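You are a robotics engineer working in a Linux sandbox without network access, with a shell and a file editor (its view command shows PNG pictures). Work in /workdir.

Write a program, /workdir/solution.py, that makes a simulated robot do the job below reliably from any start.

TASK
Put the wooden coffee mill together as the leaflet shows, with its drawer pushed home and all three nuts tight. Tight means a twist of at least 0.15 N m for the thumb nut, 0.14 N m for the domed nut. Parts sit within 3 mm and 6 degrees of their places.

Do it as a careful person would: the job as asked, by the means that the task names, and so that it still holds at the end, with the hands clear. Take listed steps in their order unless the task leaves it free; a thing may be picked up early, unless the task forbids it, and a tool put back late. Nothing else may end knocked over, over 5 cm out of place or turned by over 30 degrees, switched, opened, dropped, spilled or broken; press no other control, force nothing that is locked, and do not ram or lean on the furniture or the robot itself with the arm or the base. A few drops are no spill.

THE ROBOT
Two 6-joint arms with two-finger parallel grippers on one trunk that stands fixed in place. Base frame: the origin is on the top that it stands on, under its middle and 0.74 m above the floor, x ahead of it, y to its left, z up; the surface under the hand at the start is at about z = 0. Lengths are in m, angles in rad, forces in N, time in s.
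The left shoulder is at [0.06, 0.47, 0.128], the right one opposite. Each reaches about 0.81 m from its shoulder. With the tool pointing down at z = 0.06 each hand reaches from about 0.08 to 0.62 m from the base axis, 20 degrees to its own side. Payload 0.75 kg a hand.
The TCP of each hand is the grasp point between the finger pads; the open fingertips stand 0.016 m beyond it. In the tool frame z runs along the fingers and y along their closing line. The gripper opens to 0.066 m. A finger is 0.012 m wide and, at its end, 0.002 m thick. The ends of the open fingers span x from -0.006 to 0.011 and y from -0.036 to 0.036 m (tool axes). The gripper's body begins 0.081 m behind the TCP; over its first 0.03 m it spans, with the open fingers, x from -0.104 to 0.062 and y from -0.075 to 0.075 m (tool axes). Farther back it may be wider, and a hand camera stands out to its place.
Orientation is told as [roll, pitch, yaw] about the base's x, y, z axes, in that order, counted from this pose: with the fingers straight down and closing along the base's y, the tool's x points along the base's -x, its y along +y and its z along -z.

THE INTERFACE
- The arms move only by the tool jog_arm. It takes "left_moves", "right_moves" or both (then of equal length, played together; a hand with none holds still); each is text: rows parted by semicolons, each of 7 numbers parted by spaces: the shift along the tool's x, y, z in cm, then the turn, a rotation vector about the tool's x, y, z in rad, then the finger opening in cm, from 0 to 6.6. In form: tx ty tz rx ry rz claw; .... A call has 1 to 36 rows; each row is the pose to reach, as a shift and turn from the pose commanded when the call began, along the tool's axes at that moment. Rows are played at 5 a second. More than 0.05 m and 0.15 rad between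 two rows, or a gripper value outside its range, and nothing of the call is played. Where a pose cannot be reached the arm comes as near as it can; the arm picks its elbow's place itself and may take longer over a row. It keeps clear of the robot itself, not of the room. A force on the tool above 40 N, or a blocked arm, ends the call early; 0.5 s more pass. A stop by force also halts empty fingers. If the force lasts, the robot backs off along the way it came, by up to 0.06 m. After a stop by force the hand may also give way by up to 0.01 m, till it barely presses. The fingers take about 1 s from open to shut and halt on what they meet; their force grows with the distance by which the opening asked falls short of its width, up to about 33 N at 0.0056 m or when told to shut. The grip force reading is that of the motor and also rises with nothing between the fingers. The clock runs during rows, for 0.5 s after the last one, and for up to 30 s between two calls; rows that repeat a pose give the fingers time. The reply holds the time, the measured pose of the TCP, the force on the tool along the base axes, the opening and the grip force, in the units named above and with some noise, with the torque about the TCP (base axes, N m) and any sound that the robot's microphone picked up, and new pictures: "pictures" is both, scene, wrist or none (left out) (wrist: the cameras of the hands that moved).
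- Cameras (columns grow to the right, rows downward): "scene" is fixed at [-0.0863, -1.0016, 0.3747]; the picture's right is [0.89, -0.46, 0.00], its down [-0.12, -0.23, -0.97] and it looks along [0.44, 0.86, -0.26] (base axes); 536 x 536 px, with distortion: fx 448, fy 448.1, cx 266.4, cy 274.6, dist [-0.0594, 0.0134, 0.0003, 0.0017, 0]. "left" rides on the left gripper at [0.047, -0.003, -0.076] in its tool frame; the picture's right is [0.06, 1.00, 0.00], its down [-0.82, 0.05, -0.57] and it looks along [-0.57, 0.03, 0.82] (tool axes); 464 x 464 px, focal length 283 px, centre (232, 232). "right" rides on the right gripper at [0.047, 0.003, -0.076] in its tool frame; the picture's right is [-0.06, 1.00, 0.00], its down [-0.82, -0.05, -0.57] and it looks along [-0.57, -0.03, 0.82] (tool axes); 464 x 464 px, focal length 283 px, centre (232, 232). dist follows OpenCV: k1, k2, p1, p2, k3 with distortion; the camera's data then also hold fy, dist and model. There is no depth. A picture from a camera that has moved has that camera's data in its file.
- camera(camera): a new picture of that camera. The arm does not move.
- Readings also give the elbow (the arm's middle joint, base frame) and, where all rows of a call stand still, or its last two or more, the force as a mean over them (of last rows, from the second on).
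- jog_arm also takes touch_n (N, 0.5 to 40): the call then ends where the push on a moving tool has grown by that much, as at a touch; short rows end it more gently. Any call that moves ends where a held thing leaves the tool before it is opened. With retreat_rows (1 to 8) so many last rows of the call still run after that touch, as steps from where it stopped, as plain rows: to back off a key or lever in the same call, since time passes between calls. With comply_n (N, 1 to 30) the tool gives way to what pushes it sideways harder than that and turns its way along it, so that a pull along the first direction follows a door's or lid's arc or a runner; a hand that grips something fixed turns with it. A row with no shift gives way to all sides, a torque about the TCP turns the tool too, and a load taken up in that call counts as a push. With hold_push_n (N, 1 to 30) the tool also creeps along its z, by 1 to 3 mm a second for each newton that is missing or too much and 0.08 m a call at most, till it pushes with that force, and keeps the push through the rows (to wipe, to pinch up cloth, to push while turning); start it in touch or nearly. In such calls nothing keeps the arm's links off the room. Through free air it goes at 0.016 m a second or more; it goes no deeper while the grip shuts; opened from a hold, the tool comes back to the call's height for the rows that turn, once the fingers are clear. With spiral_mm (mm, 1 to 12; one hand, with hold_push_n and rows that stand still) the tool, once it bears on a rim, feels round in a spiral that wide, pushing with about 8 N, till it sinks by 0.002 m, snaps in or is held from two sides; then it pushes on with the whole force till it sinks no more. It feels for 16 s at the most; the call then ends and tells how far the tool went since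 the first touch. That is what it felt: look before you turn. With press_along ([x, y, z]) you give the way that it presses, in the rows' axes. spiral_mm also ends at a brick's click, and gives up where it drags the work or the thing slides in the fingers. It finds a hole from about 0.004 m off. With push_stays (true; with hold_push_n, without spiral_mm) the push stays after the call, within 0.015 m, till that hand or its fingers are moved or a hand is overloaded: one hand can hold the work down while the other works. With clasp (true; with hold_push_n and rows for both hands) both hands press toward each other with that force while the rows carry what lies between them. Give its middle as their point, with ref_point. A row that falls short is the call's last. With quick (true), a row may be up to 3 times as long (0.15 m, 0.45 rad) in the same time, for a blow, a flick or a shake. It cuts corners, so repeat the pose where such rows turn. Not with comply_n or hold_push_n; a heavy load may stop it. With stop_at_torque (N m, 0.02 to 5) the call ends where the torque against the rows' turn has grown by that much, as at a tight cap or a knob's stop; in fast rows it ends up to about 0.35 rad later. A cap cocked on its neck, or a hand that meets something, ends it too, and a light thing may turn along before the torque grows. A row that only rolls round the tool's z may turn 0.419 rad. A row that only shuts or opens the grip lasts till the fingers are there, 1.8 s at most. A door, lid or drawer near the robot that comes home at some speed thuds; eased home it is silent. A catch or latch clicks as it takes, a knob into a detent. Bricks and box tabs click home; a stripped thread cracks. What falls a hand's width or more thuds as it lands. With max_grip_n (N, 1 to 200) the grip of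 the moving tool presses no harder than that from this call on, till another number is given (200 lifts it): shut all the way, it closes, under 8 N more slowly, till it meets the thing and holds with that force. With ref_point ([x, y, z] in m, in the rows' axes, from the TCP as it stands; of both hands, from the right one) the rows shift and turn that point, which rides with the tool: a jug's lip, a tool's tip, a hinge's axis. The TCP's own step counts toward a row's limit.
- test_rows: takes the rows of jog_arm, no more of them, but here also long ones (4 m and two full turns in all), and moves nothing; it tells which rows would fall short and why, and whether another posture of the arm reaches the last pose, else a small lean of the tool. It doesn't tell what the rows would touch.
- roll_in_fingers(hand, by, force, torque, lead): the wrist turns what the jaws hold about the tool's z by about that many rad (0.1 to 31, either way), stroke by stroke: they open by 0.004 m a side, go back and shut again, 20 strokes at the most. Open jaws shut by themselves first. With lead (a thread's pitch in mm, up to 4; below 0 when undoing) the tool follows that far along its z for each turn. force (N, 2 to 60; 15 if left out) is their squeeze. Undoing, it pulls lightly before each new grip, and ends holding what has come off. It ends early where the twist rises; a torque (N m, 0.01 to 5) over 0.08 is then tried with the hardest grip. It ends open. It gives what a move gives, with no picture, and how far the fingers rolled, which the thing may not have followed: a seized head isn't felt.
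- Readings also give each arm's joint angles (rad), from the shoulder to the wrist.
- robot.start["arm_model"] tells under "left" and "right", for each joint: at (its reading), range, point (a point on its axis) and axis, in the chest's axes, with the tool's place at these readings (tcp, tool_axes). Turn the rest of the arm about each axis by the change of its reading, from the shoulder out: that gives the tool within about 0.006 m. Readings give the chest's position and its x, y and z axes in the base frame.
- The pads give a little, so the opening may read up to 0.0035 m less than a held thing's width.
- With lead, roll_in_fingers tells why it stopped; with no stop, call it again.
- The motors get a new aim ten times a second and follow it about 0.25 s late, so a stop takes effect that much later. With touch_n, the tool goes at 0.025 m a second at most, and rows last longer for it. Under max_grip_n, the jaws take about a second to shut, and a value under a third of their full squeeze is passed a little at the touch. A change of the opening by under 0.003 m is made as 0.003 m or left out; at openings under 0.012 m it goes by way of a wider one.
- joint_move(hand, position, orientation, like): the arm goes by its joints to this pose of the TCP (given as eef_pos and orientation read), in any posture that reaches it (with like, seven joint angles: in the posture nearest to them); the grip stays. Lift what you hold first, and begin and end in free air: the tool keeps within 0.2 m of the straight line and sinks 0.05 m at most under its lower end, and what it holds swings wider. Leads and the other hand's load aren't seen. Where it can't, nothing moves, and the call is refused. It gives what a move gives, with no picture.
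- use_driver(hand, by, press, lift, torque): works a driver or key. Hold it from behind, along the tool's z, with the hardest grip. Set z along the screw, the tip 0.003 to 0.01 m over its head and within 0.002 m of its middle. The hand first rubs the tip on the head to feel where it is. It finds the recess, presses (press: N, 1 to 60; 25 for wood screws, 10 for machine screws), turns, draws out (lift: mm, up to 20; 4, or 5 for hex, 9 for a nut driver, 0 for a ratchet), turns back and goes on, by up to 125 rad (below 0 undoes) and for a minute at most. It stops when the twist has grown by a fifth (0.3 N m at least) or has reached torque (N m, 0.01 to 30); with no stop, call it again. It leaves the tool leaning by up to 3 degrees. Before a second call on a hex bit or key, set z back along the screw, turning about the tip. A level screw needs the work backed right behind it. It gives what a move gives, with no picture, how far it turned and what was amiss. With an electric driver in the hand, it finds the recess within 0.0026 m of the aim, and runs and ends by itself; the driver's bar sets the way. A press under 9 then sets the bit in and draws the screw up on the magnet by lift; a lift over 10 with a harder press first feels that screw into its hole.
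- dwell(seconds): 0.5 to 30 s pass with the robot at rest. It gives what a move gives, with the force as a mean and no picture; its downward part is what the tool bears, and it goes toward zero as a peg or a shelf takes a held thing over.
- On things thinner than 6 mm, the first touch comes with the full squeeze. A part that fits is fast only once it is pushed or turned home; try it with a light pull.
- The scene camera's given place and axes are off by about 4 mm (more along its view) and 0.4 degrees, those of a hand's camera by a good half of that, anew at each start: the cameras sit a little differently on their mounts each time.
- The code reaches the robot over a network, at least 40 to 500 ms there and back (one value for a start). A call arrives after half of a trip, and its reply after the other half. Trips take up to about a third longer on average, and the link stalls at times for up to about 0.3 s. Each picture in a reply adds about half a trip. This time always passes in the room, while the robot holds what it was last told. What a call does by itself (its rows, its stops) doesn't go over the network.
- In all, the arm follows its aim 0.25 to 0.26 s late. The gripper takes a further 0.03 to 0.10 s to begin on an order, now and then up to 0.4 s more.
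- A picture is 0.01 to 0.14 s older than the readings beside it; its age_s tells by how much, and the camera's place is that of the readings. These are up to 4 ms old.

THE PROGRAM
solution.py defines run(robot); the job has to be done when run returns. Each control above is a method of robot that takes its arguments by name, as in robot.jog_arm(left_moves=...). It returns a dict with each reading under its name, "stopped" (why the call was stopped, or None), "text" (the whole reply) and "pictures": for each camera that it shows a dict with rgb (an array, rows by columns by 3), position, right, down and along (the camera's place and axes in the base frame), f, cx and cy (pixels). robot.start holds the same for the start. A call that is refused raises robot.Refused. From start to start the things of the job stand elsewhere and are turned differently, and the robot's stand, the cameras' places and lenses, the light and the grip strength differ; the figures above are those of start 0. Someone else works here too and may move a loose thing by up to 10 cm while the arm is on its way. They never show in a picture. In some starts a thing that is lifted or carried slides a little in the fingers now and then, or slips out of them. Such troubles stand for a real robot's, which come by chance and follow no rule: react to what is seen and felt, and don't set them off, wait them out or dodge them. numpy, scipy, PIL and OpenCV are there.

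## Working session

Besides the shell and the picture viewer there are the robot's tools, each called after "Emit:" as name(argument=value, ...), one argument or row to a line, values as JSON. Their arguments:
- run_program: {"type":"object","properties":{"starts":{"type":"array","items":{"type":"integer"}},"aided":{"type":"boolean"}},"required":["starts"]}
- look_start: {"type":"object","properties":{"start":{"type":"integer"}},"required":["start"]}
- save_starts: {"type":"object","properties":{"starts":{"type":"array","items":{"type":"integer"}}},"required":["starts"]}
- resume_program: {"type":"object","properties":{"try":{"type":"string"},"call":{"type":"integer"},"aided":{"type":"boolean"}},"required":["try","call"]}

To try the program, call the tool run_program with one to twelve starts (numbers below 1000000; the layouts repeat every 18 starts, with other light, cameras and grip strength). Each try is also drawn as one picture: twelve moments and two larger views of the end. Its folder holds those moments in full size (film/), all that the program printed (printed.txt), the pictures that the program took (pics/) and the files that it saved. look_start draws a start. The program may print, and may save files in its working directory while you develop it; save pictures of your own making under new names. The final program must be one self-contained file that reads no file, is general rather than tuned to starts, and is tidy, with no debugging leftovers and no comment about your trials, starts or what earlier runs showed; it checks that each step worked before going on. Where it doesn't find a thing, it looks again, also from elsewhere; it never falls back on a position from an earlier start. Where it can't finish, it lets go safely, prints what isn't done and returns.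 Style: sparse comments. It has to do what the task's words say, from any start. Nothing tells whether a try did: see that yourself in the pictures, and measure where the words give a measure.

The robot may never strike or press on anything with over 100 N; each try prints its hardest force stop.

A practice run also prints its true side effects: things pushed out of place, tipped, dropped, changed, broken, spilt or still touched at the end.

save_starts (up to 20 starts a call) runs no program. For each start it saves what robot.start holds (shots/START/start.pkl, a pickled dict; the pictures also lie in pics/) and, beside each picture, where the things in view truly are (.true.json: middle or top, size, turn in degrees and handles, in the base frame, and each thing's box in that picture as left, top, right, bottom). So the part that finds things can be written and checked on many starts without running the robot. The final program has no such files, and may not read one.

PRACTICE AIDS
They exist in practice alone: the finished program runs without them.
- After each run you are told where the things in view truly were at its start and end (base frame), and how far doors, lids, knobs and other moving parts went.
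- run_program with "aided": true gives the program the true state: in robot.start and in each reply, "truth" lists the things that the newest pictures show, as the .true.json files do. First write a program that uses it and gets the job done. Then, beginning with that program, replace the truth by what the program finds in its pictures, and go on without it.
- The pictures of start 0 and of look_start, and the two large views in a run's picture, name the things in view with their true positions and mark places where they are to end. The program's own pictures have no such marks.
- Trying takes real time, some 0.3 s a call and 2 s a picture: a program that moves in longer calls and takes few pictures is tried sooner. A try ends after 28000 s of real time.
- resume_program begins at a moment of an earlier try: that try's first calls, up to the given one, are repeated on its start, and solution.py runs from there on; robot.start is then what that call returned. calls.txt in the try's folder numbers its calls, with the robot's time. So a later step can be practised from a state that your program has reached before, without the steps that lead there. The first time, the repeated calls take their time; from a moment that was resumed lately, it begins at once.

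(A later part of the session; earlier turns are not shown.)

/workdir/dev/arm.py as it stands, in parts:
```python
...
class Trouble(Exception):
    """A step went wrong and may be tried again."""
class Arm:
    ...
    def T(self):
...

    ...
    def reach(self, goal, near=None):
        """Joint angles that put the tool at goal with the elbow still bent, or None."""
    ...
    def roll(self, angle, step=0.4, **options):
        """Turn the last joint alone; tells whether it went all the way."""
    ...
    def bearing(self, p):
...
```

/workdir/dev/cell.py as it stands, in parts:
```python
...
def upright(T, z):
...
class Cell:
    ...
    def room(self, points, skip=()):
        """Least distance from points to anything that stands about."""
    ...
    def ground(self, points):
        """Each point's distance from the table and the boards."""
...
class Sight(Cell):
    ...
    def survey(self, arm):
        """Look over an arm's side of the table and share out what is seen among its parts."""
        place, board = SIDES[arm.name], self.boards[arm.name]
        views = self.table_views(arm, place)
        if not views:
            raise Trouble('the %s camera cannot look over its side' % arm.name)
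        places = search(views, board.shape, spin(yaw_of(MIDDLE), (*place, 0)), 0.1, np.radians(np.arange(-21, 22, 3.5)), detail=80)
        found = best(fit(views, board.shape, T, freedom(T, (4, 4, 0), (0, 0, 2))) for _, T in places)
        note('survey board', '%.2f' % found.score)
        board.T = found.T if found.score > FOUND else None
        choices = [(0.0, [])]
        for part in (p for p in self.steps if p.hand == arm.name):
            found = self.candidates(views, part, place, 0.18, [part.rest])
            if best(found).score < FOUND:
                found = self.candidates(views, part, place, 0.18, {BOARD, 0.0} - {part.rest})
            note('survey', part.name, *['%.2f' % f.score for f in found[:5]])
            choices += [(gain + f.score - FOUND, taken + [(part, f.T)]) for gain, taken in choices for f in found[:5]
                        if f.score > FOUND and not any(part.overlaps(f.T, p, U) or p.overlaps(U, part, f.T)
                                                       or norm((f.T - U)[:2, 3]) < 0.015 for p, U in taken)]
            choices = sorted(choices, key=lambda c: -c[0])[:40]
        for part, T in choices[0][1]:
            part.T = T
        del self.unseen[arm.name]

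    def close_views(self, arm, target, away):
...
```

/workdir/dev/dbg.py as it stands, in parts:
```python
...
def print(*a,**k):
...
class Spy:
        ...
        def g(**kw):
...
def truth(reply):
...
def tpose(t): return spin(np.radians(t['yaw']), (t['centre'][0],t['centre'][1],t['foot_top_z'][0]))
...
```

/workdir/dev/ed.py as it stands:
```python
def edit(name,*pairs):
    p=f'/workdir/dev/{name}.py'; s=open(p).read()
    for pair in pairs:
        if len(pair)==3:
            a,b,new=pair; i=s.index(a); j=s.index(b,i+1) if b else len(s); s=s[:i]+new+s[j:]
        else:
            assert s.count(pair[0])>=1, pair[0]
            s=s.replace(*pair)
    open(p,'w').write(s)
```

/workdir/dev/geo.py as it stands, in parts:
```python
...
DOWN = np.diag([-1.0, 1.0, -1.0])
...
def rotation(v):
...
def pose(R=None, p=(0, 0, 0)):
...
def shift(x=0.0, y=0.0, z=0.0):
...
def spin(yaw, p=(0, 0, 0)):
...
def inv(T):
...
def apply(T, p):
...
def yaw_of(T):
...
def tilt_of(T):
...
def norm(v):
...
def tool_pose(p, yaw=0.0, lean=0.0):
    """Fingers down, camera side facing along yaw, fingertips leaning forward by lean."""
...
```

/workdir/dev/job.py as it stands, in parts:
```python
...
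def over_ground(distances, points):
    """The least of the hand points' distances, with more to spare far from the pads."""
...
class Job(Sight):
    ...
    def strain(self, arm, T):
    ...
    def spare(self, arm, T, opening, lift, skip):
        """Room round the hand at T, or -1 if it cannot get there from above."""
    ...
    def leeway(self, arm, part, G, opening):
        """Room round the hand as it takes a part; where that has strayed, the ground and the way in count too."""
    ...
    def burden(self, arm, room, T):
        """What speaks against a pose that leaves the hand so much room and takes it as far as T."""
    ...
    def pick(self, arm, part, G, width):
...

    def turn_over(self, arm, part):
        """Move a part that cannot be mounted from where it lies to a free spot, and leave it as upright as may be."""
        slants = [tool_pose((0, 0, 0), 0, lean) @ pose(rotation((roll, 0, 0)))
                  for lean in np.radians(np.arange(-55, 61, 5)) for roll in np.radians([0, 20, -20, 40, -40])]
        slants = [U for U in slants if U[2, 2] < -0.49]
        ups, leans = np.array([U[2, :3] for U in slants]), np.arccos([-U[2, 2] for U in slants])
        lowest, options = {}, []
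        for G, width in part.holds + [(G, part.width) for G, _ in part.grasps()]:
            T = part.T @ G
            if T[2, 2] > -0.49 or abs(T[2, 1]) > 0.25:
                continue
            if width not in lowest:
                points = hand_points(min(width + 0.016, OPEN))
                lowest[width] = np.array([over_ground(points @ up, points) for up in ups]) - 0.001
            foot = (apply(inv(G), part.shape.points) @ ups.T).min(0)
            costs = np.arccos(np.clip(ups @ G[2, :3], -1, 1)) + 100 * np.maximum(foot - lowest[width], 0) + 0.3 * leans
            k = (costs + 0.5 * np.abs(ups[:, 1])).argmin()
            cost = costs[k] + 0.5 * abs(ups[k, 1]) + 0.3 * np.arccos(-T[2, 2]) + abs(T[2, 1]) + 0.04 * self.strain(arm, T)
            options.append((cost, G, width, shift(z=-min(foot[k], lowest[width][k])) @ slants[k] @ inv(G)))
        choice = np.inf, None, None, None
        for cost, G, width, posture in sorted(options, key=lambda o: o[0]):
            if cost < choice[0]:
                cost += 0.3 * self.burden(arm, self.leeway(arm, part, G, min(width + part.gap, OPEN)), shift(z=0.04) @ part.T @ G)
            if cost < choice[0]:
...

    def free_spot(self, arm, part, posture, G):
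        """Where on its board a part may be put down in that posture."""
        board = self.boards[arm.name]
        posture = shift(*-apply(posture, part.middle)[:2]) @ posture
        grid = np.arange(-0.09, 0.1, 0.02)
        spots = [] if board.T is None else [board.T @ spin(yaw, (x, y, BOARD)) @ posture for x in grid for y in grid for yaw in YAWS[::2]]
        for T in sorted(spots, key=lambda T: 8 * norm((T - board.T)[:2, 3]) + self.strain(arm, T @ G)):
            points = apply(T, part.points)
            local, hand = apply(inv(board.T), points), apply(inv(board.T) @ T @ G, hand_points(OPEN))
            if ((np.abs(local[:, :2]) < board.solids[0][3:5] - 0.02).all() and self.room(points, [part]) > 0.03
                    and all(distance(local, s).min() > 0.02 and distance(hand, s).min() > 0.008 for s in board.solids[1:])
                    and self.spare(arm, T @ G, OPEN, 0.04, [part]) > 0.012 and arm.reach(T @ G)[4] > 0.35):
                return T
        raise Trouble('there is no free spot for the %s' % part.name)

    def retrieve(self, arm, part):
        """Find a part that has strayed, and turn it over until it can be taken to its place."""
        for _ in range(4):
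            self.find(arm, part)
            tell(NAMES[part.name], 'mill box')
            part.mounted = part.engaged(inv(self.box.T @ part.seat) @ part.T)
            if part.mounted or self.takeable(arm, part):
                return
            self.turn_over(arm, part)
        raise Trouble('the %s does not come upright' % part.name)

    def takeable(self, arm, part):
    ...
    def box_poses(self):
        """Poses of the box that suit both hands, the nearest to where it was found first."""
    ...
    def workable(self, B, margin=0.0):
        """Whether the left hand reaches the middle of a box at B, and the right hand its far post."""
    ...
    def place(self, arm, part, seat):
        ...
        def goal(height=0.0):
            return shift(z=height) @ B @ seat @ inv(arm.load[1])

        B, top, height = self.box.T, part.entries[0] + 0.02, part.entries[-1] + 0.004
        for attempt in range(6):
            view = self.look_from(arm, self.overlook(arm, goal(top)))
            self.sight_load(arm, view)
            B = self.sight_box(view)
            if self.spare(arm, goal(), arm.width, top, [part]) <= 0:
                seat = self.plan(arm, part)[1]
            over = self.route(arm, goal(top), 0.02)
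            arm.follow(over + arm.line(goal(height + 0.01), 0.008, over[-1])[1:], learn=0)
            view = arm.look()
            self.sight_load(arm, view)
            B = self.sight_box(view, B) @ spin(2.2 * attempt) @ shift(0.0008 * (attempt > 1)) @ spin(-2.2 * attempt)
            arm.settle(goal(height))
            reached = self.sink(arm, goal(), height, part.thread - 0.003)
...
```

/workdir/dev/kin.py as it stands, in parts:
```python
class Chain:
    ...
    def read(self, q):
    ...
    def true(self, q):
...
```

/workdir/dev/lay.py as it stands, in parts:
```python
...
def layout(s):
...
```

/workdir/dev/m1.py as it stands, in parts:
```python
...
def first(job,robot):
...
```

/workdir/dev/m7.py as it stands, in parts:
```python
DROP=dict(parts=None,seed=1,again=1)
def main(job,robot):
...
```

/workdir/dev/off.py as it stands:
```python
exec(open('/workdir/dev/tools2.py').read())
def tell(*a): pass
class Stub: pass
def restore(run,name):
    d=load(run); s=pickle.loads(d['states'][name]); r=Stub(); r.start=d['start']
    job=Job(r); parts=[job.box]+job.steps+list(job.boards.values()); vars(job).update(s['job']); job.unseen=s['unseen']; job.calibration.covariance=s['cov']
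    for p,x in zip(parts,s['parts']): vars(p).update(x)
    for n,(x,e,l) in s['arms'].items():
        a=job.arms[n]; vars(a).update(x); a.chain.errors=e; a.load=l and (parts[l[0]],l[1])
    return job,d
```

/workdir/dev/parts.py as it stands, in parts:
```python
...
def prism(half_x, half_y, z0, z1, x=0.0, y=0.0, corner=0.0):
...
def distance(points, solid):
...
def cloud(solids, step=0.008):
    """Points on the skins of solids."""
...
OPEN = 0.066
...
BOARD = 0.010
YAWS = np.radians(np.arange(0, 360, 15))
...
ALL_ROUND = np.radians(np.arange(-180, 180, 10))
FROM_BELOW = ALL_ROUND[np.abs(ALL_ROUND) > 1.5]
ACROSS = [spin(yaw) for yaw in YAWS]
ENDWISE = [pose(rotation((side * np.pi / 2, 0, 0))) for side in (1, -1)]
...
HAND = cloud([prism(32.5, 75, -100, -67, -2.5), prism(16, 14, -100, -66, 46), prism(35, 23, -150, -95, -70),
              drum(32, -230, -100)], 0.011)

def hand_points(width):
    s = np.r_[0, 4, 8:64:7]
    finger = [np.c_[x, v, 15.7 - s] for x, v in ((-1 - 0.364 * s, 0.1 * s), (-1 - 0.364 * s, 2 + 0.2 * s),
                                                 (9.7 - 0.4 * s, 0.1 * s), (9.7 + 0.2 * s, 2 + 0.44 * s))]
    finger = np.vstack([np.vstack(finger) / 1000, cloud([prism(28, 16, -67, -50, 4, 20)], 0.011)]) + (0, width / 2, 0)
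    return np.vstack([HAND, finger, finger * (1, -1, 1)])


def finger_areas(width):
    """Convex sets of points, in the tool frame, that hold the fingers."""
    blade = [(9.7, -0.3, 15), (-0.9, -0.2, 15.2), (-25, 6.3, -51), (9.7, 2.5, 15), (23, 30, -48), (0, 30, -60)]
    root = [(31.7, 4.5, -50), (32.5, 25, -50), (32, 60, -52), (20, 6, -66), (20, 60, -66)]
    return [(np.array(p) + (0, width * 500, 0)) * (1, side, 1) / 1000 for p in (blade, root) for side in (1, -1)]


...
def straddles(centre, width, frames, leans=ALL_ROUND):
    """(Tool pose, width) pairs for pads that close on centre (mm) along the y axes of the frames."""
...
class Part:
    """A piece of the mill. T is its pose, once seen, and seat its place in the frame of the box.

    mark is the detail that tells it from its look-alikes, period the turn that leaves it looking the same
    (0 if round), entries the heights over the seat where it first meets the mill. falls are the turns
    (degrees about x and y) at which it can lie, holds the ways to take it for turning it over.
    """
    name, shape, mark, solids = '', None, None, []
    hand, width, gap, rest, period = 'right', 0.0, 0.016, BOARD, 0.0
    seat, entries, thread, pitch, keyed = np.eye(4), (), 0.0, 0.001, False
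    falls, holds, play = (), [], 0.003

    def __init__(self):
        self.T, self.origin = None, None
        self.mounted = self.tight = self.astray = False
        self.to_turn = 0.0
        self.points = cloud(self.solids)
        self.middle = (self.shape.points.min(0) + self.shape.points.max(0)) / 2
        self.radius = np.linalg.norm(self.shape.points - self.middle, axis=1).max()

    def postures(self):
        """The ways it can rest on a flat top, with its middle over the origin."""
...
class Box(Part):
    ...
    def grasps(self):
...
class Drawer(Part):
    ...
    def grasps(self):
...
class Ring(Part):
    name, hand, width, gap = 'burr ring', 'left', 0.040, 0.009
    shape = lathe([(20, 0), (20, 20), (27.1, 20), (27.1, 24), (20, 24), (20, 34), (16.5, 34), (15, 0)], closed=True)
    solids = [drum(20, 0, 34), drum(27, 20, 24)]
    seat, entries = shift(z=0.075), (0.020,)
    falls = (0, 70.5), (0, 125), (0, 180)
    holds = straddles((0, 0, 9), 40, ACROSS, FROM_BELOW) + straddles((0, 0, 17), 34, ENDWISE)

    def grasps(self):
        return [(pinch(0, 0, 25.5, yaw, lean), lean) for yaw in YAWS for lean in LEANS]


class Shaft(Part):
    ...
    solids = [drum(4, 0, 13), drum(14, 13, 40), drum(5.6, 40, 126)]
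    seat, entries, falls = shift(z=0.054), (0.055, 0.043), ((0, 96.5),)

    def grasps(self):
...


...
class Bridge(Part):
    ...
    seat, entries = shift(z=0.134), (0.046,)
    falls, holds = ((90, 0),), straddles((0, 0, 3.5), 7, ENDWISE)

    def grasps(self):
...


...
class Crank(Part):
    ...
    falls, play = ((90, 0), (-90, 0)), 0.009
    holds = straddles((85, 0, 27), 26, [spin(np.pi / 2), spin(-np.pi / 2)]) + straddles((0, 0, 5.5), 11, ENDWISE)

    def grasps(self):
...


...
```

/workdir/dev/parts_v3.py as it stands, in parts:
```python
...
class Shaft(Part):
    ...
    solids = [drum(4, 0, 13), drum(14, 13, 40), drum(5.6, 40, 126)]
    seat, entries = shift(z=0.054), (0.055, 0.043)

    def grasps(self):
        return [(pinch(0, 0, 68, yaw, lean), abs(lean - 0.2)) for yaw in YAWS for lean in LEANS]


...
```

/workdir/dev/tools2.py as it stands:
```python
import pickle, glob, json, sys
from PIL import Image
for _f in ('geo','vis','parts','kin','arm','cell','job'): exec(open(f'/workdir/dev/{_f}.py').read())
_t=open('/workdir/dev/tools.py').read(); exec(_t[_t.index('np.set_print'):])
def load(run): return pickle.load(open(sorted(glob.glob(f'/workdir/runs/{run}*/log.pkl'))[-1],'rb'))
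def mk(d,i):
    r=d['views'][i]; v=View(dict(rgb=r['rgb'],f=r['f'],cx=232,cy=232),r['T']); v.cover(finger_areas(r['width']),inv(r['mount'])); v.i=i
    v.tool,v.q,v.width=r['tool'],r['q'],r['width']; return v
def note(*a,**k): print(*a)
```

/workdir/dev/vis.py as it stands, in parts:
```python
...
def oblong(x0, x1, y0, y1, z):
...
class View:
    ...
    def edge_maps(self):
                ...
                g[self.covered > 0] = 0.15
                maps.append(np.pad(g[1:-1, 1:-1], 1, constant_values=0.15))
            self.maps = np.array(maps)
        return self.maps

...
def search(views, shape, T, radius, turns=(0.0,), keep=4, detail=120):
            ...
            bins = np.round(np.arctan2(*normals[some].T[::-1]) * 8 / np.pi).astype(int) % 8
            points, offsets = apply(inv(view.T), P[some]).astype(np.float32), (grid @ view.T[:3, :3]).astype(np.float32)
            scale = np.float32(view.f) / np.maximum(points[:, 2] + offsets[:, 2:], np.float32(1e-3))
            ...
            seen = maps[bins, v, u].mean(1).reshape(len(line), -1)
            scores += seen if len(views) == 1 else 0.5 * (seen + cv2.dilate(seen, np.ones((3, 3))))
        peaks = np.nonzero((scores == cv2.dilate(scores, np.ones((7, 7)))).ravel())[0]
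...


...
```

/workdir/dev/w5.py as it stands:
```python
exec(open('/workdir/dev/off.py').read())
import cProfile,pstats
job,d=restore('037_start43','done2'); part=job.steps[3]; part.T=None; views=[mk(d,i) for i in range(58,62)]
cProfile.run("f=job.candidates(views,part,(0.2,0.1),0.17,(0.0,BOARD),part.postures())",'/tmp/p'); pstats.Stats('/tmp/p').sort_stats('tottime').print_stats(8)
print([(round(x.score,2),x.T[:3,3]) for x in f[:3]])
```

View /workdir/v/a.png

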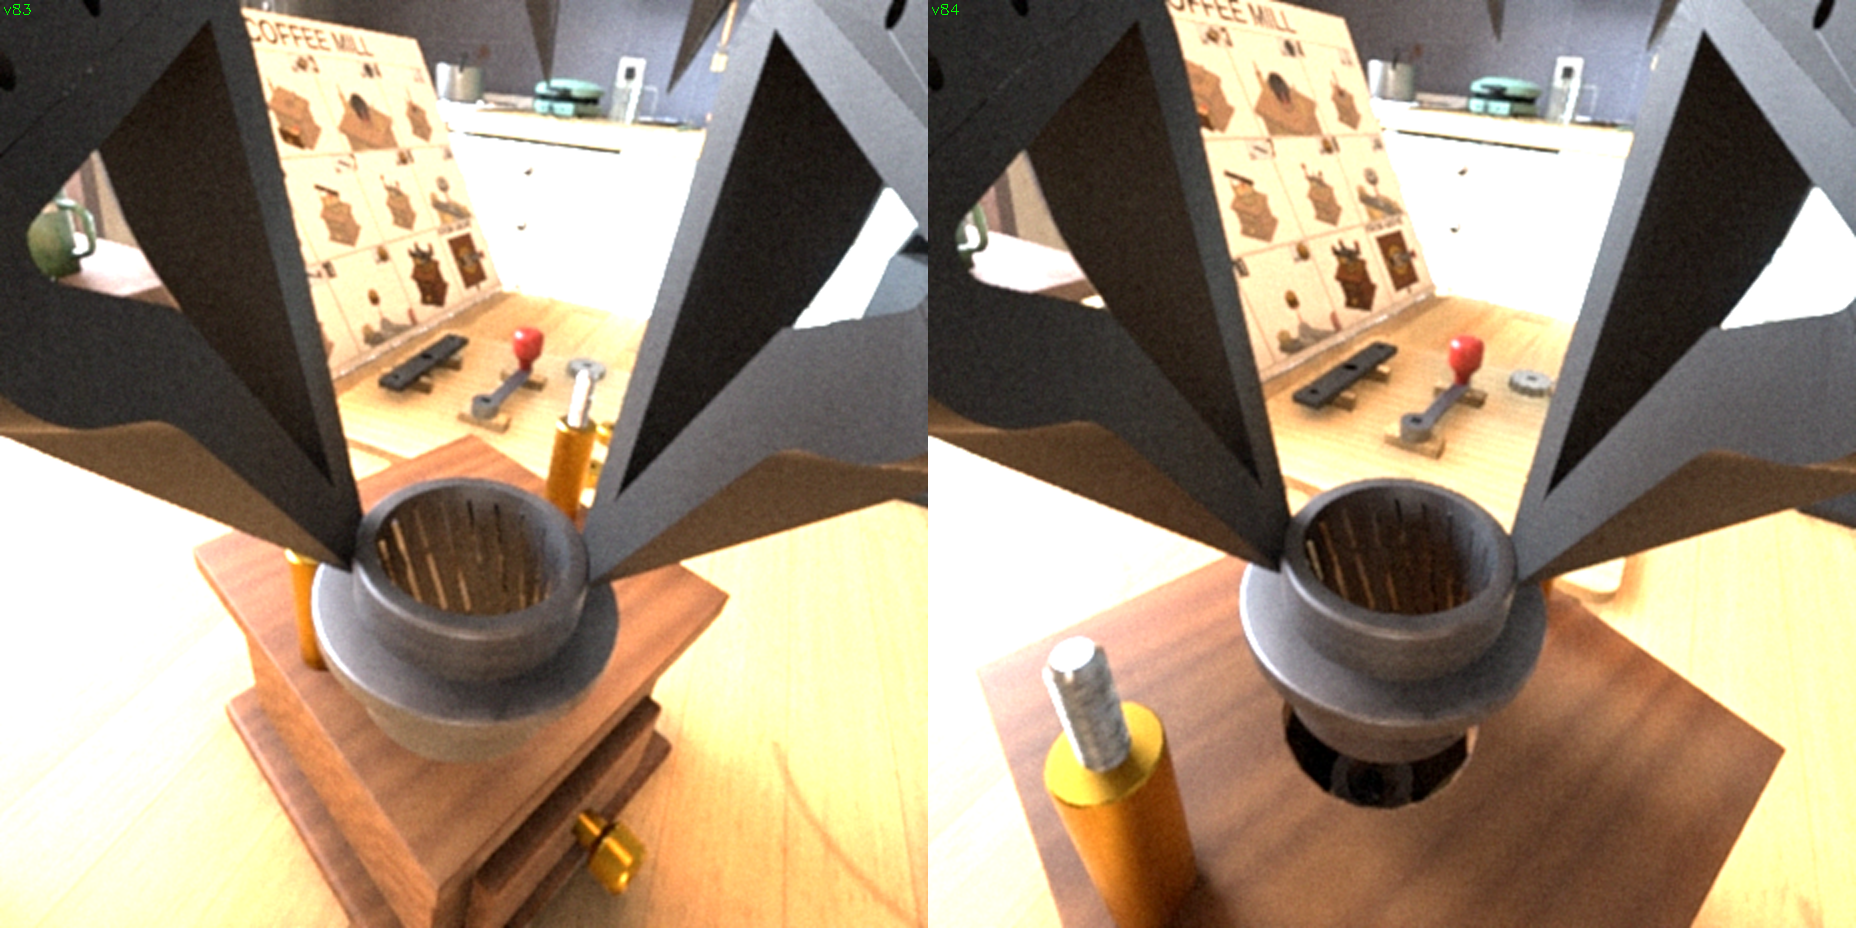

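```bash
cd /workdir; export OMP_NUM_THREADS=1; python3 dev/k1.py > /tmp/k1_old.txt 2>&1; cat > dev/x1.py <<'E'
exec(open('dev/ed.py').read())
edit('vis',
("            points, offsets = apply(inv(view.T), P[some])","            scores += seen if","""            K = np.array([[view.f, 0, view.centre[0]], [0, view.f, view.centre[1]], [0, 0, 1]])
            warp, seen = np.c_[K @ view.T[:2, :3].T * step, np.zeros(3)], np.zeros_like(scores)
            for direction, corner in zip(bins, apply(inv(view.T), P[some] + grid[0]) @ K.T):
                warp[:, 2] = corner
                seen += cv2.warpPerspective(maps[direction], warp, seen.shape, flags=cv2.WARP_INVERSE_MAP, borderValue=0.15)
            seen /= len(some)
"""),
("                maps.append(np.pad(g[1:-1, 1:-1], 1, constant_values=0.15))\n            self.maps = np.array(maps)\n","                maps.append(g)\n            self.maps = maps\n"))
edit('parts',
("def hand_points(width):","def finger_areas(width):","""def finger_points():
    rings = []
    for s in np.r_[0, 4, 8:64:7]:
        corners = oblong(-1 - 0.364 * s, 9.7 + 0.2 * s, 0.1 * s, 2 + 0.44 * s, 15.7 - s)
        rings += [np.linspace(a, b, int(norm(b - a) / 0.007) + 1, endpoint=False) for a, b in zip(corners, np.roll(corners, 1, 0))]
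    return np.vstack(rings + [cloud([prism(28, 16, -67, -50, 4, 20)], 0.009)])


def hand_points(width, finger=finger_points()):
    finger = finger + (0, width / 2, 0)
    return np.vstack([HAND, finger, finger * (1, -1, 1)])


"""),
("    seat, entries, falls = shift(z=0.054), (0.055, 0.043), ((0, 96.5),)\n","""    seat, entries = shift(z=0.054), (0.055, 0.043)
    falls, holds, goal = ((0, 96.5),), straddles((0, 0, 56), 11.2, ACROSS) + straddles((0, 0, 20), 27, ACROSS), 1.68
"""),
("    falls, holds, play = (), [], 0.003\n","    falls, holds, goal, play = (), [], 0.0, 0.003\n"),
("holds the ways to take it for turning it over.","holds the ways to take it for turning it over,\n    and goal the tilt at which it is best left then."),
)
edit('job',
("costs = np.arccos(np.clip(ups @ G[2, :3], -1, 1)) + 100 * np.maximum(foot - lowest[width], 0) + 0.3 * leans","tilts = np.arccos(np.clip(ups @ G[2, :3], -1, 1))\n            costs = np.abs(tilts - part.goal) + 100 * np.maximum(foot - lowest[width], 0) + 0.3 * leans"),
("if self.spare(arm, goal(), arm.width, top, [part]) <= 0:","if self.spare(arm, goal(), arm.width, top, [part]) <= (0 if part.keyed else 0.003):"),
("""            if ((np.abs(local""","""            if ((np.abs(local"""),
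("    def free_spot(self, arm, part, posture, G):\n        \"\"\"Where on its board a part may be put down in that posture.\"\"\"","    def free_spot(self, arm, part, posture, G):\n        \"\"\"Where on its board a part may be put down in that posture; one that stays lying points its top to the arm.\"\"\""),
("key=lambda T: 8 * norm((T - board.T)[:2, 3]) + self.strain(arm, T @ G)):","key=lambda T: 8 * norm((T - board.T)[:2, 3]) + self.strain(arm, T @ G)\n                        + part.goal * abs(T[:2, 2] @ spin(arm.bearing(T[:, 3]))[:2, 0])):"),
("one that stays lying points its top to the arm","one that stays lying is laid across the arm"),
)
edit('cell',
("        del self.unseen[arm.name]\n",""),
("        if not views:\n            raise Trouble('the %s camera cannot look over its side' % arm.name)\n","        if not views:\n            raise Trouble('the %s camera cannot look over its side' % arm.name)\n        del self.unseen[arm.name]\n"))
E
python3 dev/x1.py;  python3 dev/w5.py | tail -12 | cut -c1-150; python3 dev/k1.py > /tmp/k1_new.txt 2>&1; cat dev/k1.py; head -c 1500 /tmp/k1_old.txt; echo; head -c 1500 /tmp/k1_new.txt
```

```text
   ncalls  tottime  percall  cumtime  percall filename:lineno(function)
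    19200    3.261    0.000    3.261    0.000 {warpPerspective}
     3048    0.725    0.000    0.725    0.000 {method 'nonzero' of 'numpy.ndarray' objects}
      800    0.566    0.001    2.684    0.003 <string>:85(hidden)
     8672    0.562    0.000    1.056    0.000 <string>:95(<genexpr>)
    11991    0.472    0.000    0.472    0.000 {method 'reduce' of 'numpy.ufunc' objects}
        6    0.269    0.045    5.199    0.867 <string>:250(search)
       96    0.268    0.003    0.646    0.007 <string>:137(<genexpr>)


[(np.float64(0.68), array([0.1947, 0.1076, 0.0246])), (np.float64(0.66), array([0.1947, 0.1077, 0.0246])), (np.float64(0.52), array([0.1951, 0.1096, 0
exec(open('/workdir/dev/lay.py').read())
def note(*a,**k): pass
for s in range(18):
    job=layout(s); job.home=job.box.T; t=time.time()
    ok=job.drawer_grasp(job.box.T,0.007) is not None and job.workable(job.box.T)
    B=job.box.T if ok else next((B for B in job.box_poses() if job.drawer_grasp(B,0.014) is not None),None)
    if B is None: print(s,'NONE'); continue
    d=difference(B,job.home); out=[]; job.box.T=B
    for p in job.steps:
        if p is not job.drawer:
            arm=job.arms[p.hand]
            try: G,seat=job.plan(arm,p); out.append('%.3f'%arm.stretch(arm.reach(shift(z=p.entries[0]+0.02)@B@seat@G)))
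            except Trouble: out.append('FAIL')
        p.T=B@p.seat; p.mounted=True
    print(s,B[:2,3].round(3),np.degrees(yaw_of(B)).round(),'move %.0f %.0f'%(norm(d[:2])*1000,np.degrees(d[5])),*out,'%.0fs'%(time.time()-t))
0 [ 0.245 -0.07 ] -116.0 move 29 -10 0.583 0.572 0.572 0.527 0.557 0.471 0.530 0.530 0.528 8s
1 [ 0.243 -0.042] -122.0 move 17 -20 0.558 0.549 0.576 0.548 0.578 0.493 0.551 0.550 0.549 6s
2 [ 0.265 -0.057] -93.0 move 84 0 0.578 0.567 0.573 0.545 0.572 0.492 0.547 0.547 0.545 7s
3 [ 0.231 -0.046] -128.0 move 2 -10 0.558 0.548 0.572 0.541 0.570 0.487 0.544 0.544 0.542 5s
4 [ 0.253 -0.04 ] -83.0 move 26 0 0.559 0.549 0.571 0.553 0.578 0.504 0.555 0.555 0.554 6s
5 [ 0.257 -0.07 ] -92.0 move 24 0 0.551 0.576 0.569 0.532 0.558 0.480 0.534 0.534 0.532 8s
6 [ 0.282 -0.065] -75.0 move 35 -20 0.555 0.580 0.572 0.545 0.565 0.502 0.548 0.547 0.546 11s
7 [ 0.204 -0.028] -129.0 move 20 -10 0.569 0.561 0.566 0.548 0.576 0.495 0.550 0.550 0.548 3s
8 [ 0.28  -0.062] -74.0 move 49 0 0.552 0.576 0.570 0.546 0.566 0.504 0.549 0.548 0.547 9s
9 [ 0.252 -0.053] -85.0 move 35 -20 0.570 0.562 0.570 0.543 0.568 0.493 0.545 0.545 0.543 9s
10 [ 0.249 -0.078] -121.0 move 29 0 0.555 0.580 0.575 0.523 0.552 0.467 0.525 0.525 0.523 9s
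11 [ 0.271 -0.033] -71.0 move 0 0 0.560 0.550 0.573 0.565 0.585 0.522 0.567 0.567 0.566 6s
12 [ 0.253 -0.046] -92.0 move 26 -20 0.564 0.555 0.569 0.549 0.576 0.496 0.551 0.551 0.549 9s
13 [ 0.269 -0.073] -73.0 move 29 -10 0.557 0.581 0.572 0.534 0.552 0.491 0.536 0.536 0.535 11s
14 [ 0.257 -0.069] -92.0 move 29 0 0.550 0.575 0.568 0.532 0.559 0.480 0.535 0.535 0.533 8s
15 [ 0.254 -0.053] -110.0 move 17 0 0.571 0.560 0.573 0.544 0.574 0.488 0.546 0.546 0.544 5s
16 [ 0.257 -0.06
0 [ 0.245 -0.07 ] -116.0 move 29 -10 0.583 0.572 0.572 0.527 0.557 0.471 0.530 0.530 0.528 7s
1 [ 0.243 -0.042] -122.0 move 17 -20 0.558 0.549 0.576 0.548 0.578 0.493 0.551 0.550 0.549 5s
2 [ 0.265 -0.057] -93.0 move 84 0 0.578 0.567 0.573 0.545 0.572 0.492 0.547 0.547 0.545 7s
3 [ 0.231 -0.046] -128.0 move 2 -10 0.558 0.548 0.572 0.541 0.570 0.487 0.544 0.544 0.542 5s
4 [ 0.253 -0.04 ] -83.0 move 26 0 0.559 0.549 0.571 0.553 0.578 0.504 0.555 0.555 0.554 5s
5 [ 0.257 -0.07 ] -92.0 move 24 0 0.551 0.576 0.569 0.532 0.558 0.480 0.534 0.534 0.532 8s
6 [ 0.282 -0.065] -75.0 move 35 -20 0.555 0.580 0.572 0.545 0.565 0.502 0.548 0.547 0.546 11s
7 [ 0.204 -0.028] -129.0 move 20 -10 0.569 0.561 0.566 0.548 0.576 0.495 0.550 0.550 0.548 3s
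8 [ 0.28  -0.062] -74.0 move 49 0 0.552 0.576 0.570 0.546 0.566 0.504 0.549 0.548 0.547 8s
9 [ 0.252 -0.053] -85.0 move 35 -20 0.570 0.562 0.570 0.543 0.568 0.493 0.545 0.545 0.543 8s
10 [ 0.249 -0.078] -121.0 move 29 0 0.568 0.580 0.575 0.523 0.552 0.467 0.525 0.525 0.523 8s
11 [ 0.271 -0.033] -71.0 move 0 0 0.560 0.550 0.573 0.565 0.585 0.522 0.567 0.567 0.566 5s
12 [ 0.253 -0.046] -92.0 move 26 -20 0.564 0.555 0.569 0.549 0.576 0.496 0.551 0.551 0.549 8s
13 [ 0.269 -0.073] -73.0 move 29 -10 0.557 0.581 0.572 0.534 0.552 0.491 0.536 0.536 0.535 11s
14 [ 0.257 -0.069] -92.0 move 29 0 0.550 0.575 0.568 0.532 0.559 0.480 0.535 0.535 0.533 8s
15 [ 0.254 -0.053] -110.0 move 17 0 0.571 0.560 0.573 0.544 0.574 0.488 0.546 0.546 0.544 4s
16 [ 0.257 -0.06
```

```bash
cd /workdir; export OMP_NUM_THREADS=1; cat > dev/k7.py <<'E'
exec(open('/workdir/dev/lay.py').read())
import collections
LAST=[]
def note(*a,**k): LAST.append(a)
def tell(*a): pass
BAS={'burr ring':(47,93,130),'hopper':(61,114),'thumb nut':(58,122),'collar':(75,105),'domed nut':(54,105),'crank':(40,),'bridge':(70,110),'drawer':(60,),'burr shaft':(5,)}
rng=np.random.default_rng(int(sys.argv[1])); N=int(sys.argv[2]); ks=[int(a) for a in sys.argv[3:]] or range(10)
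base={}
def setup(s):
    job=layout(s); job.home=job.box.T
    if s not in base: base[s]=job.box.T if job.workable(job.box.T) else next(job.box_poses())
    job.box.T=base[s]; seen={}
    for f in glob.glob(f'/workdir/shots/{s}/pics/*.true.json'): seen.update(truth({'truth':json.load(open(f))['things']}))
    for h,n in (('left','mill parts board'),('right','mill fittings board')): job.boards[h].T=upright(tpose(seen[n]),0)
    return job
for k in ks:
    npost=len(setup(0).steps[k].postures())
    for j in range(npost):
        res=[]; t0=time.time()
        for _ in range(N):
            job=setup(int(rng.integers(18))); part=job.steps[k]; arm=job.arms[part.hand]
            for p in job.steps[:k]: p.T=job.box.T@p.seat; p.mounted=True
            o=part.T[:2,3]
            while True:
                xy=o+(job.box.T[:2,3]-o)*rng.random()+rng.normal(0,0.05,2); T=spin(rng.random()*6.28,(*xy,0))@part.postures()[j]
                for z in (0,BOARD):
                    U=shift(z=z)@T; P=apply(U,part.shape.points); g=job.ground(P+(0,0,0.0001))
                    if -0.0002<g.min()<0.001 and job.ground(apply(U,[part.middle])*(1,1,0)+(0,0,z+0.0001)).min()<0.001 and job.room(apply(U,part.points),[part])>0.001: break
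                else: continue
                break
            part.T=U; part.astray=True; txt=''
            job.pick=lambda *a:None
            def set_down(arm,T,gap):
                t=np.degrees(tilt_of(T)); i=min(int(np.searchsorted(BAS[part.name],t)),len(part.postures())-1); global txt; txt+='>%d'%t
                m=apply(T,part.middle); yaw=np.arctan2(T[1,2],T[0,2]) if i and part.falls[0][0]==0 else yaw_of(T)
                part.T=spin(yaw,(m[0],m[1],BOARD))@part.postures()[i]
            job.set_down=set_down
            try:
                for n in range(4):
                    if job.takeable(arm,part): txt+='ok'; break
                    job.turn_over(arm,part)
                else: txt+='LOOP'
            except Trouble as e: txt+='SPOT' if 'spot' in str(e) else 'HOLD(box %.0f,other %.0f)'%(min(distance(apply(inv(job.box.T)@part.T,part.points),s).min() for s in Box.solids)*1000,job.room(apply(part.T,part.points),[part,job.box])*1000)
            res.append(txt)
        print(part.name,([(0,0)]+list(part.falls))[j],dict(collections.Counter(res)),'%.0fs'%((time.time()-t0)/N),flush=True)
E
(timeout 570 python3 dev/k7.py 1 8 1 2 3 0 > /tmp/a1.txt 2>&1 &  timeout 570 python3 dev/k7.py 1 8 4 5 7 8 9 > /tmp/a2.txt 2>&1; wait); cat /tmp/a1.txt /tmp/a2.txt
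```

```text
burr ring (0, 0) {'ok': 8} 3s
burr ring (0, 70.5) {'HOLD(box 142,other 4)': 1, 'HOLD(box 144,other 35)': 1, 'ok': 5, '>35ok': 1} 2s
burr ring (0, 125) {'>45ok': 1, '>80>35ok': 1, '>55ok': 2, '>50ok': 1, '>35ok': 3} 3s
burr ring (0, 180) {'>74ok': 2, '>80ok': 2, '>70ok': 1, '>70>35ok': 1, '>80>35ok': 2} 5s
burr shaft (0, 0) {'ok': 8} 1s
burr shaft (0, 96.5) {'ok': 7, '>95ok': 1} 1s
hopper (0, 0) {'ok': 8} 5s
hopper (0, 66.4) {'ok': 7, 'HOLD(box 7,other 31)': 1} 4s
hopper (0, 180) {'>70ok': 8} 5s
drawer (0, 0) {'ok': 8} 0s
drawer (0, 90) {'>50ok': 7, 'HOLD(box 3,other 40)': 1} 1s
drawer (0, -90) {'SPOT': 7, '>50ok': 1} 1s
bridge (0, 0) {'ok': 5, 'HOLD(box 26,other 40)': 1, 'HOLD(box 179,other 3)': 1, 'HOLD(box 24,other 40)': 1} 0s
bridge (90, 0) {'SPOT': 7, 'HOLD(box 137,other 15)': 1} 1s
thumb nut (0, 0) {'HOLD(box 8,other 31)': 1, 'HOLD(box 11,other 16)': 1, 'ok': 5, 'HOLD(box 38,other 40)': 1} 2s
thumb nut (0, 90) {'>25ok': 3, '>10ok': 2, 'HOLD(box 13,other 40)': 1, 'SPOT': 1, '>65>35ok': 1} 3s
collar (0, 0) {'ok': 7, 'HOLD(box 18,other 40)': 1} 1s
collar (0, 90) {'>10ok': 3, '>20ok': 1, '>65ok': 1, '>9ok': 2, '>25ok': 1} 2s
crank (0, 0) {'>0ok': 1, 'ok': 7} 0s
crank (90, 0) {'>40>30ok': 1, '>0ok': 3, '>50>0ok': 1, '>54>0ok': 1, '>10ok': 1, '>30ok': 1} 1s
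crank (-90, 0) {'>50>0ok': 2, '>30ok': 1, '>20ok': 2, '>0ok': 3} 1s
domed nut (0, 0) {'ok': 4, 'HOLD(box 268,other 40)': 1, 'HOLD(box 131,other 40)': 1, 'HOLD(box 145,other 40)': 1, 'HOLD(box 36,other 40)': 1} 2s
domed nut (0, 90) {'>14ok': 1, '>25ok': 4, '>30ok': 2, '>35ok': 1} 2s
domed nut (0, 123) {'>105>25ok': 1, '>35ok': 2, '>30ok': 2, '>84>25ok': 1, 'HOLD(box 196,other 40)': 1, '>55>25ok': 1} 3s
```

```bash
cd /workdir; export OMP_NUM_THREADS=1; cat > dev/x1.py <<'E'
exec(open('dev/ed.py').read())
edit('job',
("    def turn_over(self, arm, part):","    def retrieve(self, arm, part):",'''    def turnings(self, arm, part):
        """Ways to take a part as it lies and to leave it on a flat top, as (cost, hold, width, posture), the best first."""
        slants = [tool_pose((0, 0, 0), 0, lean) @ pose(rotation((roll, 0, 0)))
                  for lean in np.radians(np.arange(-55, 61, 5)) for roll in np.radians([0, 20, -20, 40, -40])]
        slants = [U for U in slants if U[2, 2] < -0.49]
        ups = np.array([U[2, :3] for U in slants])
        holds = [(G @ shift(z=-back), width, 60 * back) for G, width in part.holds for back in (0, 0.003)]
        lowest, options = {}, []
        for G, width, cost in holds + [(G, part.width, 0.0) for G, _ in part.grasps()]:
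            T = part.T @ G
            if T[2, 2] > -0.49 or abs(T[2, 1]) > (0.25 if part.width > 0.01 else 0.9):
                continue
            if width not in lowest:
                points = hand_points(min(width + 0.016, OPEN))
                lowest[width] = np.array([over_ground(points @ up, points) for up in ups]) - 0.001
            foot = (apply(inv(G), part.shape.points) @ ups.T).min(0)
            costs = (np.abs(np.arccos(np.clip(ups @ G[2, :3], -1, 1)) - part.goal) + 100 * np.maximum(foot - lowest[width], 0)
                     + 0.3 * np.arccos(-ups[:, 2]) + 0.5 * np.abs(ups[:, 1]))
            k = costs.argmin()
            cost += costs[k] + 0.3 * np.arccos(-T[2, 2]) + abs(T[2, 1]) + 0.04 * self.strain(arm, T)
            options.append((cost, G, width, shift(z=-min(foot[k], lowest[width][k])) @ slants[k] @ inv(G)))
        return sorted(options, key=lambda o: o[0])

    def turn_over(self, arm, part):
        """Move a part that cannot be mounted from where it lies to a free spot, and leave it as upright as may be."""
        choice = np.inf, None, None, None
        for cost, G, width, posture in self.turnings(arm, part):
            if cost < choice[0]:
                room = self.leeway(arm, part, G, min(width + part.gap, OPEN))
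                cost += 0.3 * self.burden(arm, room, shift(z=0.04) @ part.T @ G)
            if cost < choice[0]:
                choice = cost, G, width, posture
        _, G, width, posture = choice
        if G is None:
            raise Trouble('the %s lies where the fingers cannot take it' % part.name)
        spot = self.free_spot(arm, part, posture, G, min(width + 0.016, OPEN))
        note('turn over', part.name, 'cost %.2f' % choice[0], 'width', width, 'tilts', np.degrees([tilt_of(part.T), tilt_of(spot)]).round(), 'leans', np.degrees([tilt_of(X @ G @ pose(DOWN)) for X in (part.T, spot)]).round(), spot[:3, 3])
        self.pick(arm, part, G, width)
        self.set_down(arm, spot, 0.016)

    def free_spot(self, arm, part, posture, G, opening):
        """Where on its board a part may be put down in that posture; one that stays lying is laid across the arm."""
        def cost(T):
            along = T[:2, 2] @ spin(arm.bearing(T[:, 3]))[:2, 0]
            return 8 * norm((T - board.T)[:2, 3]) + 0.5 * self.strain(arm, T @ G) + part.goal * abs(along)

        board, grid = self.boards[arm.name], np.arange(-0.1, 0.11, 0.02)
        posture = shift(*-apply(posture, part.middle)[:2]) @ posture
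        spots = [] if board.T is None else [board.T @ spin(yaw, (x, y, BOARD)) @ posture for x in grid for y in grid for yaw in YAWS]
        spots.sort(key=cost)
        for margin in (0.025, 0.01):
            for T in spots:
                local = apply(inv(board.T) @ T, part.points)
                if ((np.abs(local[:, :2]) > board.solids[0][3:5] - margin).any() or self.room(apply(T, part.points), [part]) < margin
                        or any(distance(local, s).min() < margin for s in board.solids[1:])):
                    continue
                hand = apply(inv(board.T) @ T @ G, hand_points(opening))
                if (all(distance(hand, s).min() > 0.005 for s in board.solids[1:])
                        and self.spare(arm, T @ G, opening, 0.04, [part]) > 0.008 and arm.reach(T @ G)[4] > 0.35):
                    return T
        raise Trouble('there is no free spot for the %s' % part.name)

'''))
edit('k7',("'HOLD(box %.0f,other %.0f)'%(","'HOLD(%s box %.0f,other %.0f)'%((apply(part.T,part.middle)*1000).round().astype(int),"))
E
python3 dev/x1.py; (timeout 570 python3 dev/k7.py 1 8 1 2 3 0 > /tmp/a1.txt 2>&1 &  timeout 570 python3 dev/k7.py 1 8 4 5 7 8 9 > /tmp/a2.txt 2>&1; wait); cat /tmp/a1.txt /tmp/a2.txt
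```

```text
burr ring (0, 0) {'ok': 8} 3s
burr ring (0, 70.5) {'>40ok': 1, 'HOLD([365 154  35] box 144,other 35)': 1, 'ok': 5, '>35ok': 1} 3s
burr ring (0, 125) {'>45ok': 1, '>30ok': 1, '>55ok': 2, '>50>35ok': 1, '>35ok': 3} 5s
burr ring (0, 180) {'>74ok': 2, '>80ok': 1, '>70>35ok': 2, '>80>35ok': 3} 8s
burr shaft (0, 0) {'ok': 8} 1s
burr shaft (0, 96.5) {'ok': 7, '>95ok': 1} 1s
hopper (0, 0) {'ok': 8} 5s
hopper (0, 66.4) {'ok': 7, 'HOLD([354 -61  31] box 7,other 31)': 1} 6s
hopper (0, 180) {'>70ok': 8} 6s
drawer (0, 0) {'ok': 8} 0s
drawer (0, 90) {'>50ok': 7, 'HOLD([276  21  43] box 3,other 40)': 1} 1s
drawer (0, -90) {'>50ok': 8} 1s
bridge (0, 0) {'ok': 5, 'HOLD([ 300 -196    4] box 26,other 40)': 1, 'HOLD([ 336 -279   13] box 179,other 3)': 1, 'HOLD([ 330 -129    3] box 24,other 40)': 1} 0s
bridge (90, 0) {'>50ok': 7, '>50HOLD([ 385 -240   14] box 145,other 3)': 1} 4s
thumb nut (0, 0) {'>0ok': 3, 'ok': 5} 7s
thumb nut (0, 90) {'>14ok': 1, '>0ok': 2, '>10ok': 1, '>25ok': 1, '>70>25ok': 1, '>30ok': 1, '>65>25ok': 1} 6s
collar (0, 0) {'ok': 7, '>4ok': 1} 2s
collar (0, 90) {'>10ok': 3, '>20ok': 1, '>65ok': 1, '>9ok': 2, '>25ok': 1} 3s
crank (0, 0) {'>0ok': 1, 'ok': 7} 0s
crank (90, 0) {'>30ok': 3, '>0ok': 3, '>40>0ok': 1, '>10ok': 1} 2s
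crank (-90, 0) {'>0ok': 4, '>30ok': 1, '>20ok': 2, '>50>0ok': 1} 2s
domed nut (0, 0) {'ok': 4, 'HOLD([ 276 -428   10] box 268,other 40)': 1, 'HOLD([ 290 -310   10] box 131,other 40)': 1, 'HOLD([ 205 -302   10] box 145,other 40)': 1, '>0ok': 1} 3s
domed nut (0, 90) {'>0ok': 1, '>25ok': 4, '>14ok': 1, '>35ok': 1, '>30ok': 1} 2s
domed nut (0, 123) {'>84>25ok': 2, '>35ok': 2, '>45ok': 1, '>30ok': 2, '>55>25ok': 1} 4s
```

```bash
cd /workdir; export OMP_NUM_THREADS=1; cat > dev/x1.py <<'E'
exec(open('dev/ed.py').read())
edit('job',("abs(T[2, 1]) > (0.25 if part.width > 0.01 else 0.9)","abs(T[2, 1]) > (0.45 if width > 0.003 else 0.9)"))
edit('parts',
("    falls, holds = ((90, 0),), straddles((0, 0, 3.5), 7, ENDWISE)\n","""    falls = ((90, 0),)
    holds = [hold for x in (-40, 0, 40) for hold in straddles((x, 0, 4), 22, ACROSS[::12]) + straddles((x, 0, 3.5), 7, ENDWISE)]
"""),
("straddles((85, 0, 27), 26, [spin(np.pi / 2), spin(-np.pi / 2)])","straddles((85, 0, 27), 26, ACROSS)"),
("    holds = straddles((0, 0, 9), 40, ACROSS, FROM_BELOW) + straddles((0, 0, 17), 34, ENDWISE)\n","""    holds = (straddles((0, 0, 9), 40, ACROSS, FROM_BELOW) + straddles((0, 0, 32.5), 40, ACROSS, ALL_ROUND[np.abs(ALL_ROUND) < 0.9])
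             + straddles((0, 0, 17), 34, ENDWISE))
"""))
edit('m7',("parts=None,seed=1","parts=None,seed=2"))
E
python3 dev/x1.py; ./b m7
```

```text
ok 2086 lines
```

Emit:
run_program(
  starts=[37],
  aided=true,
)

```text
start 37: the program ran to its end; ended at 2645 s after 1045 calls; force stops 0; side effects: none; picture: runs/039_start37/film.png
truly, at the start (base frame, m): mill box middle [0.231, -0.03, 0.077], turned -102.0 degrees; grounds drawer middle [0.279, 0.267, 0.031], turned -89.0 degrees; burr ring middle [0.395, 0.285, 0.027], turned -89.0 degrees; burr shaft middle [0.382, 0.184, 0.075], turned -89.0 degrees; brass hopper middle [0.253, 0.132, 0.027], turned -89.0 degrees; shaft bridge middle [0.417, -0.333, 0.026], turned -89.0 degrees; notched collar middle [0.298, -0.424, 0.015], turned -89.0 degrees; mill crank middle [0.339, -0.327, 0.04], turned -89.0 degrees; domed nut middle [0.237, -0.375, 0.02], turned -89.0 degrees; thumb nut middle [0.246, -0.255, 0.016], turned -89.0 degrees; thumb nut middle [0.246, -0.315, 0.016], turned -89.0 degrees; mill parts board middle [0.321, 0.203, 0.012], turned -89.0 degrees; mill fittings board middle [0.327, -0.334, 0.011], turned -89.0 degrees; box mill leaflet middle [0.578, -0.438, 0.133], turned -92.0 degrees
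truly, at the end (base frame, m): mill box middle [0.246, -0.054, 0.077], turned -112.0 degrees; grounds drawer middle [0.227, -0.045, 0.031], turned -112.0 degrees; burr ring middle [0.247, -0.055, 0.092], turned -126.0 degrees; burr shaft middle [0.246, -0.054, 0.117], turned -29.0 degrees; brass hopper middle [0.247, -0.056, 0.116], turned -95.0 degrees; shaft bridge middle [0.247, -0.055, 0.138], turned -113.0 degrees; notched collar middle [0.298, -0.424, 0.015], turned -89.0 degrees; mill crank middle [0.339, -0.327, 0.04], turned -89.0 degrees; domed nut middle [0.227, -0.101, 0.163], turned -41.0 degrees; thumb nut middle [0.227, -0.101, 0.147], turned -47.0 degrees; thumb nut middle [0.266, -0.008, 0.147], turned -125.0 degrees; mill parts board middle [0.321, 0.203, 0.012], turned -89.0 degrees; mill fittings board middle [0.327, -0.334, 0.011], turned -89.0 degrees
truly, parts that move: pink cake box front wall turns from 90 (shut) to 0 (open) degrees: 0 at the start, 0 to 0 on the way, 0 at the end; pink cake box right front ear turns from 90 (shut) to 0 (open) degrees: -0 at the start, -0 to -0 on the way, -0 at the end
```

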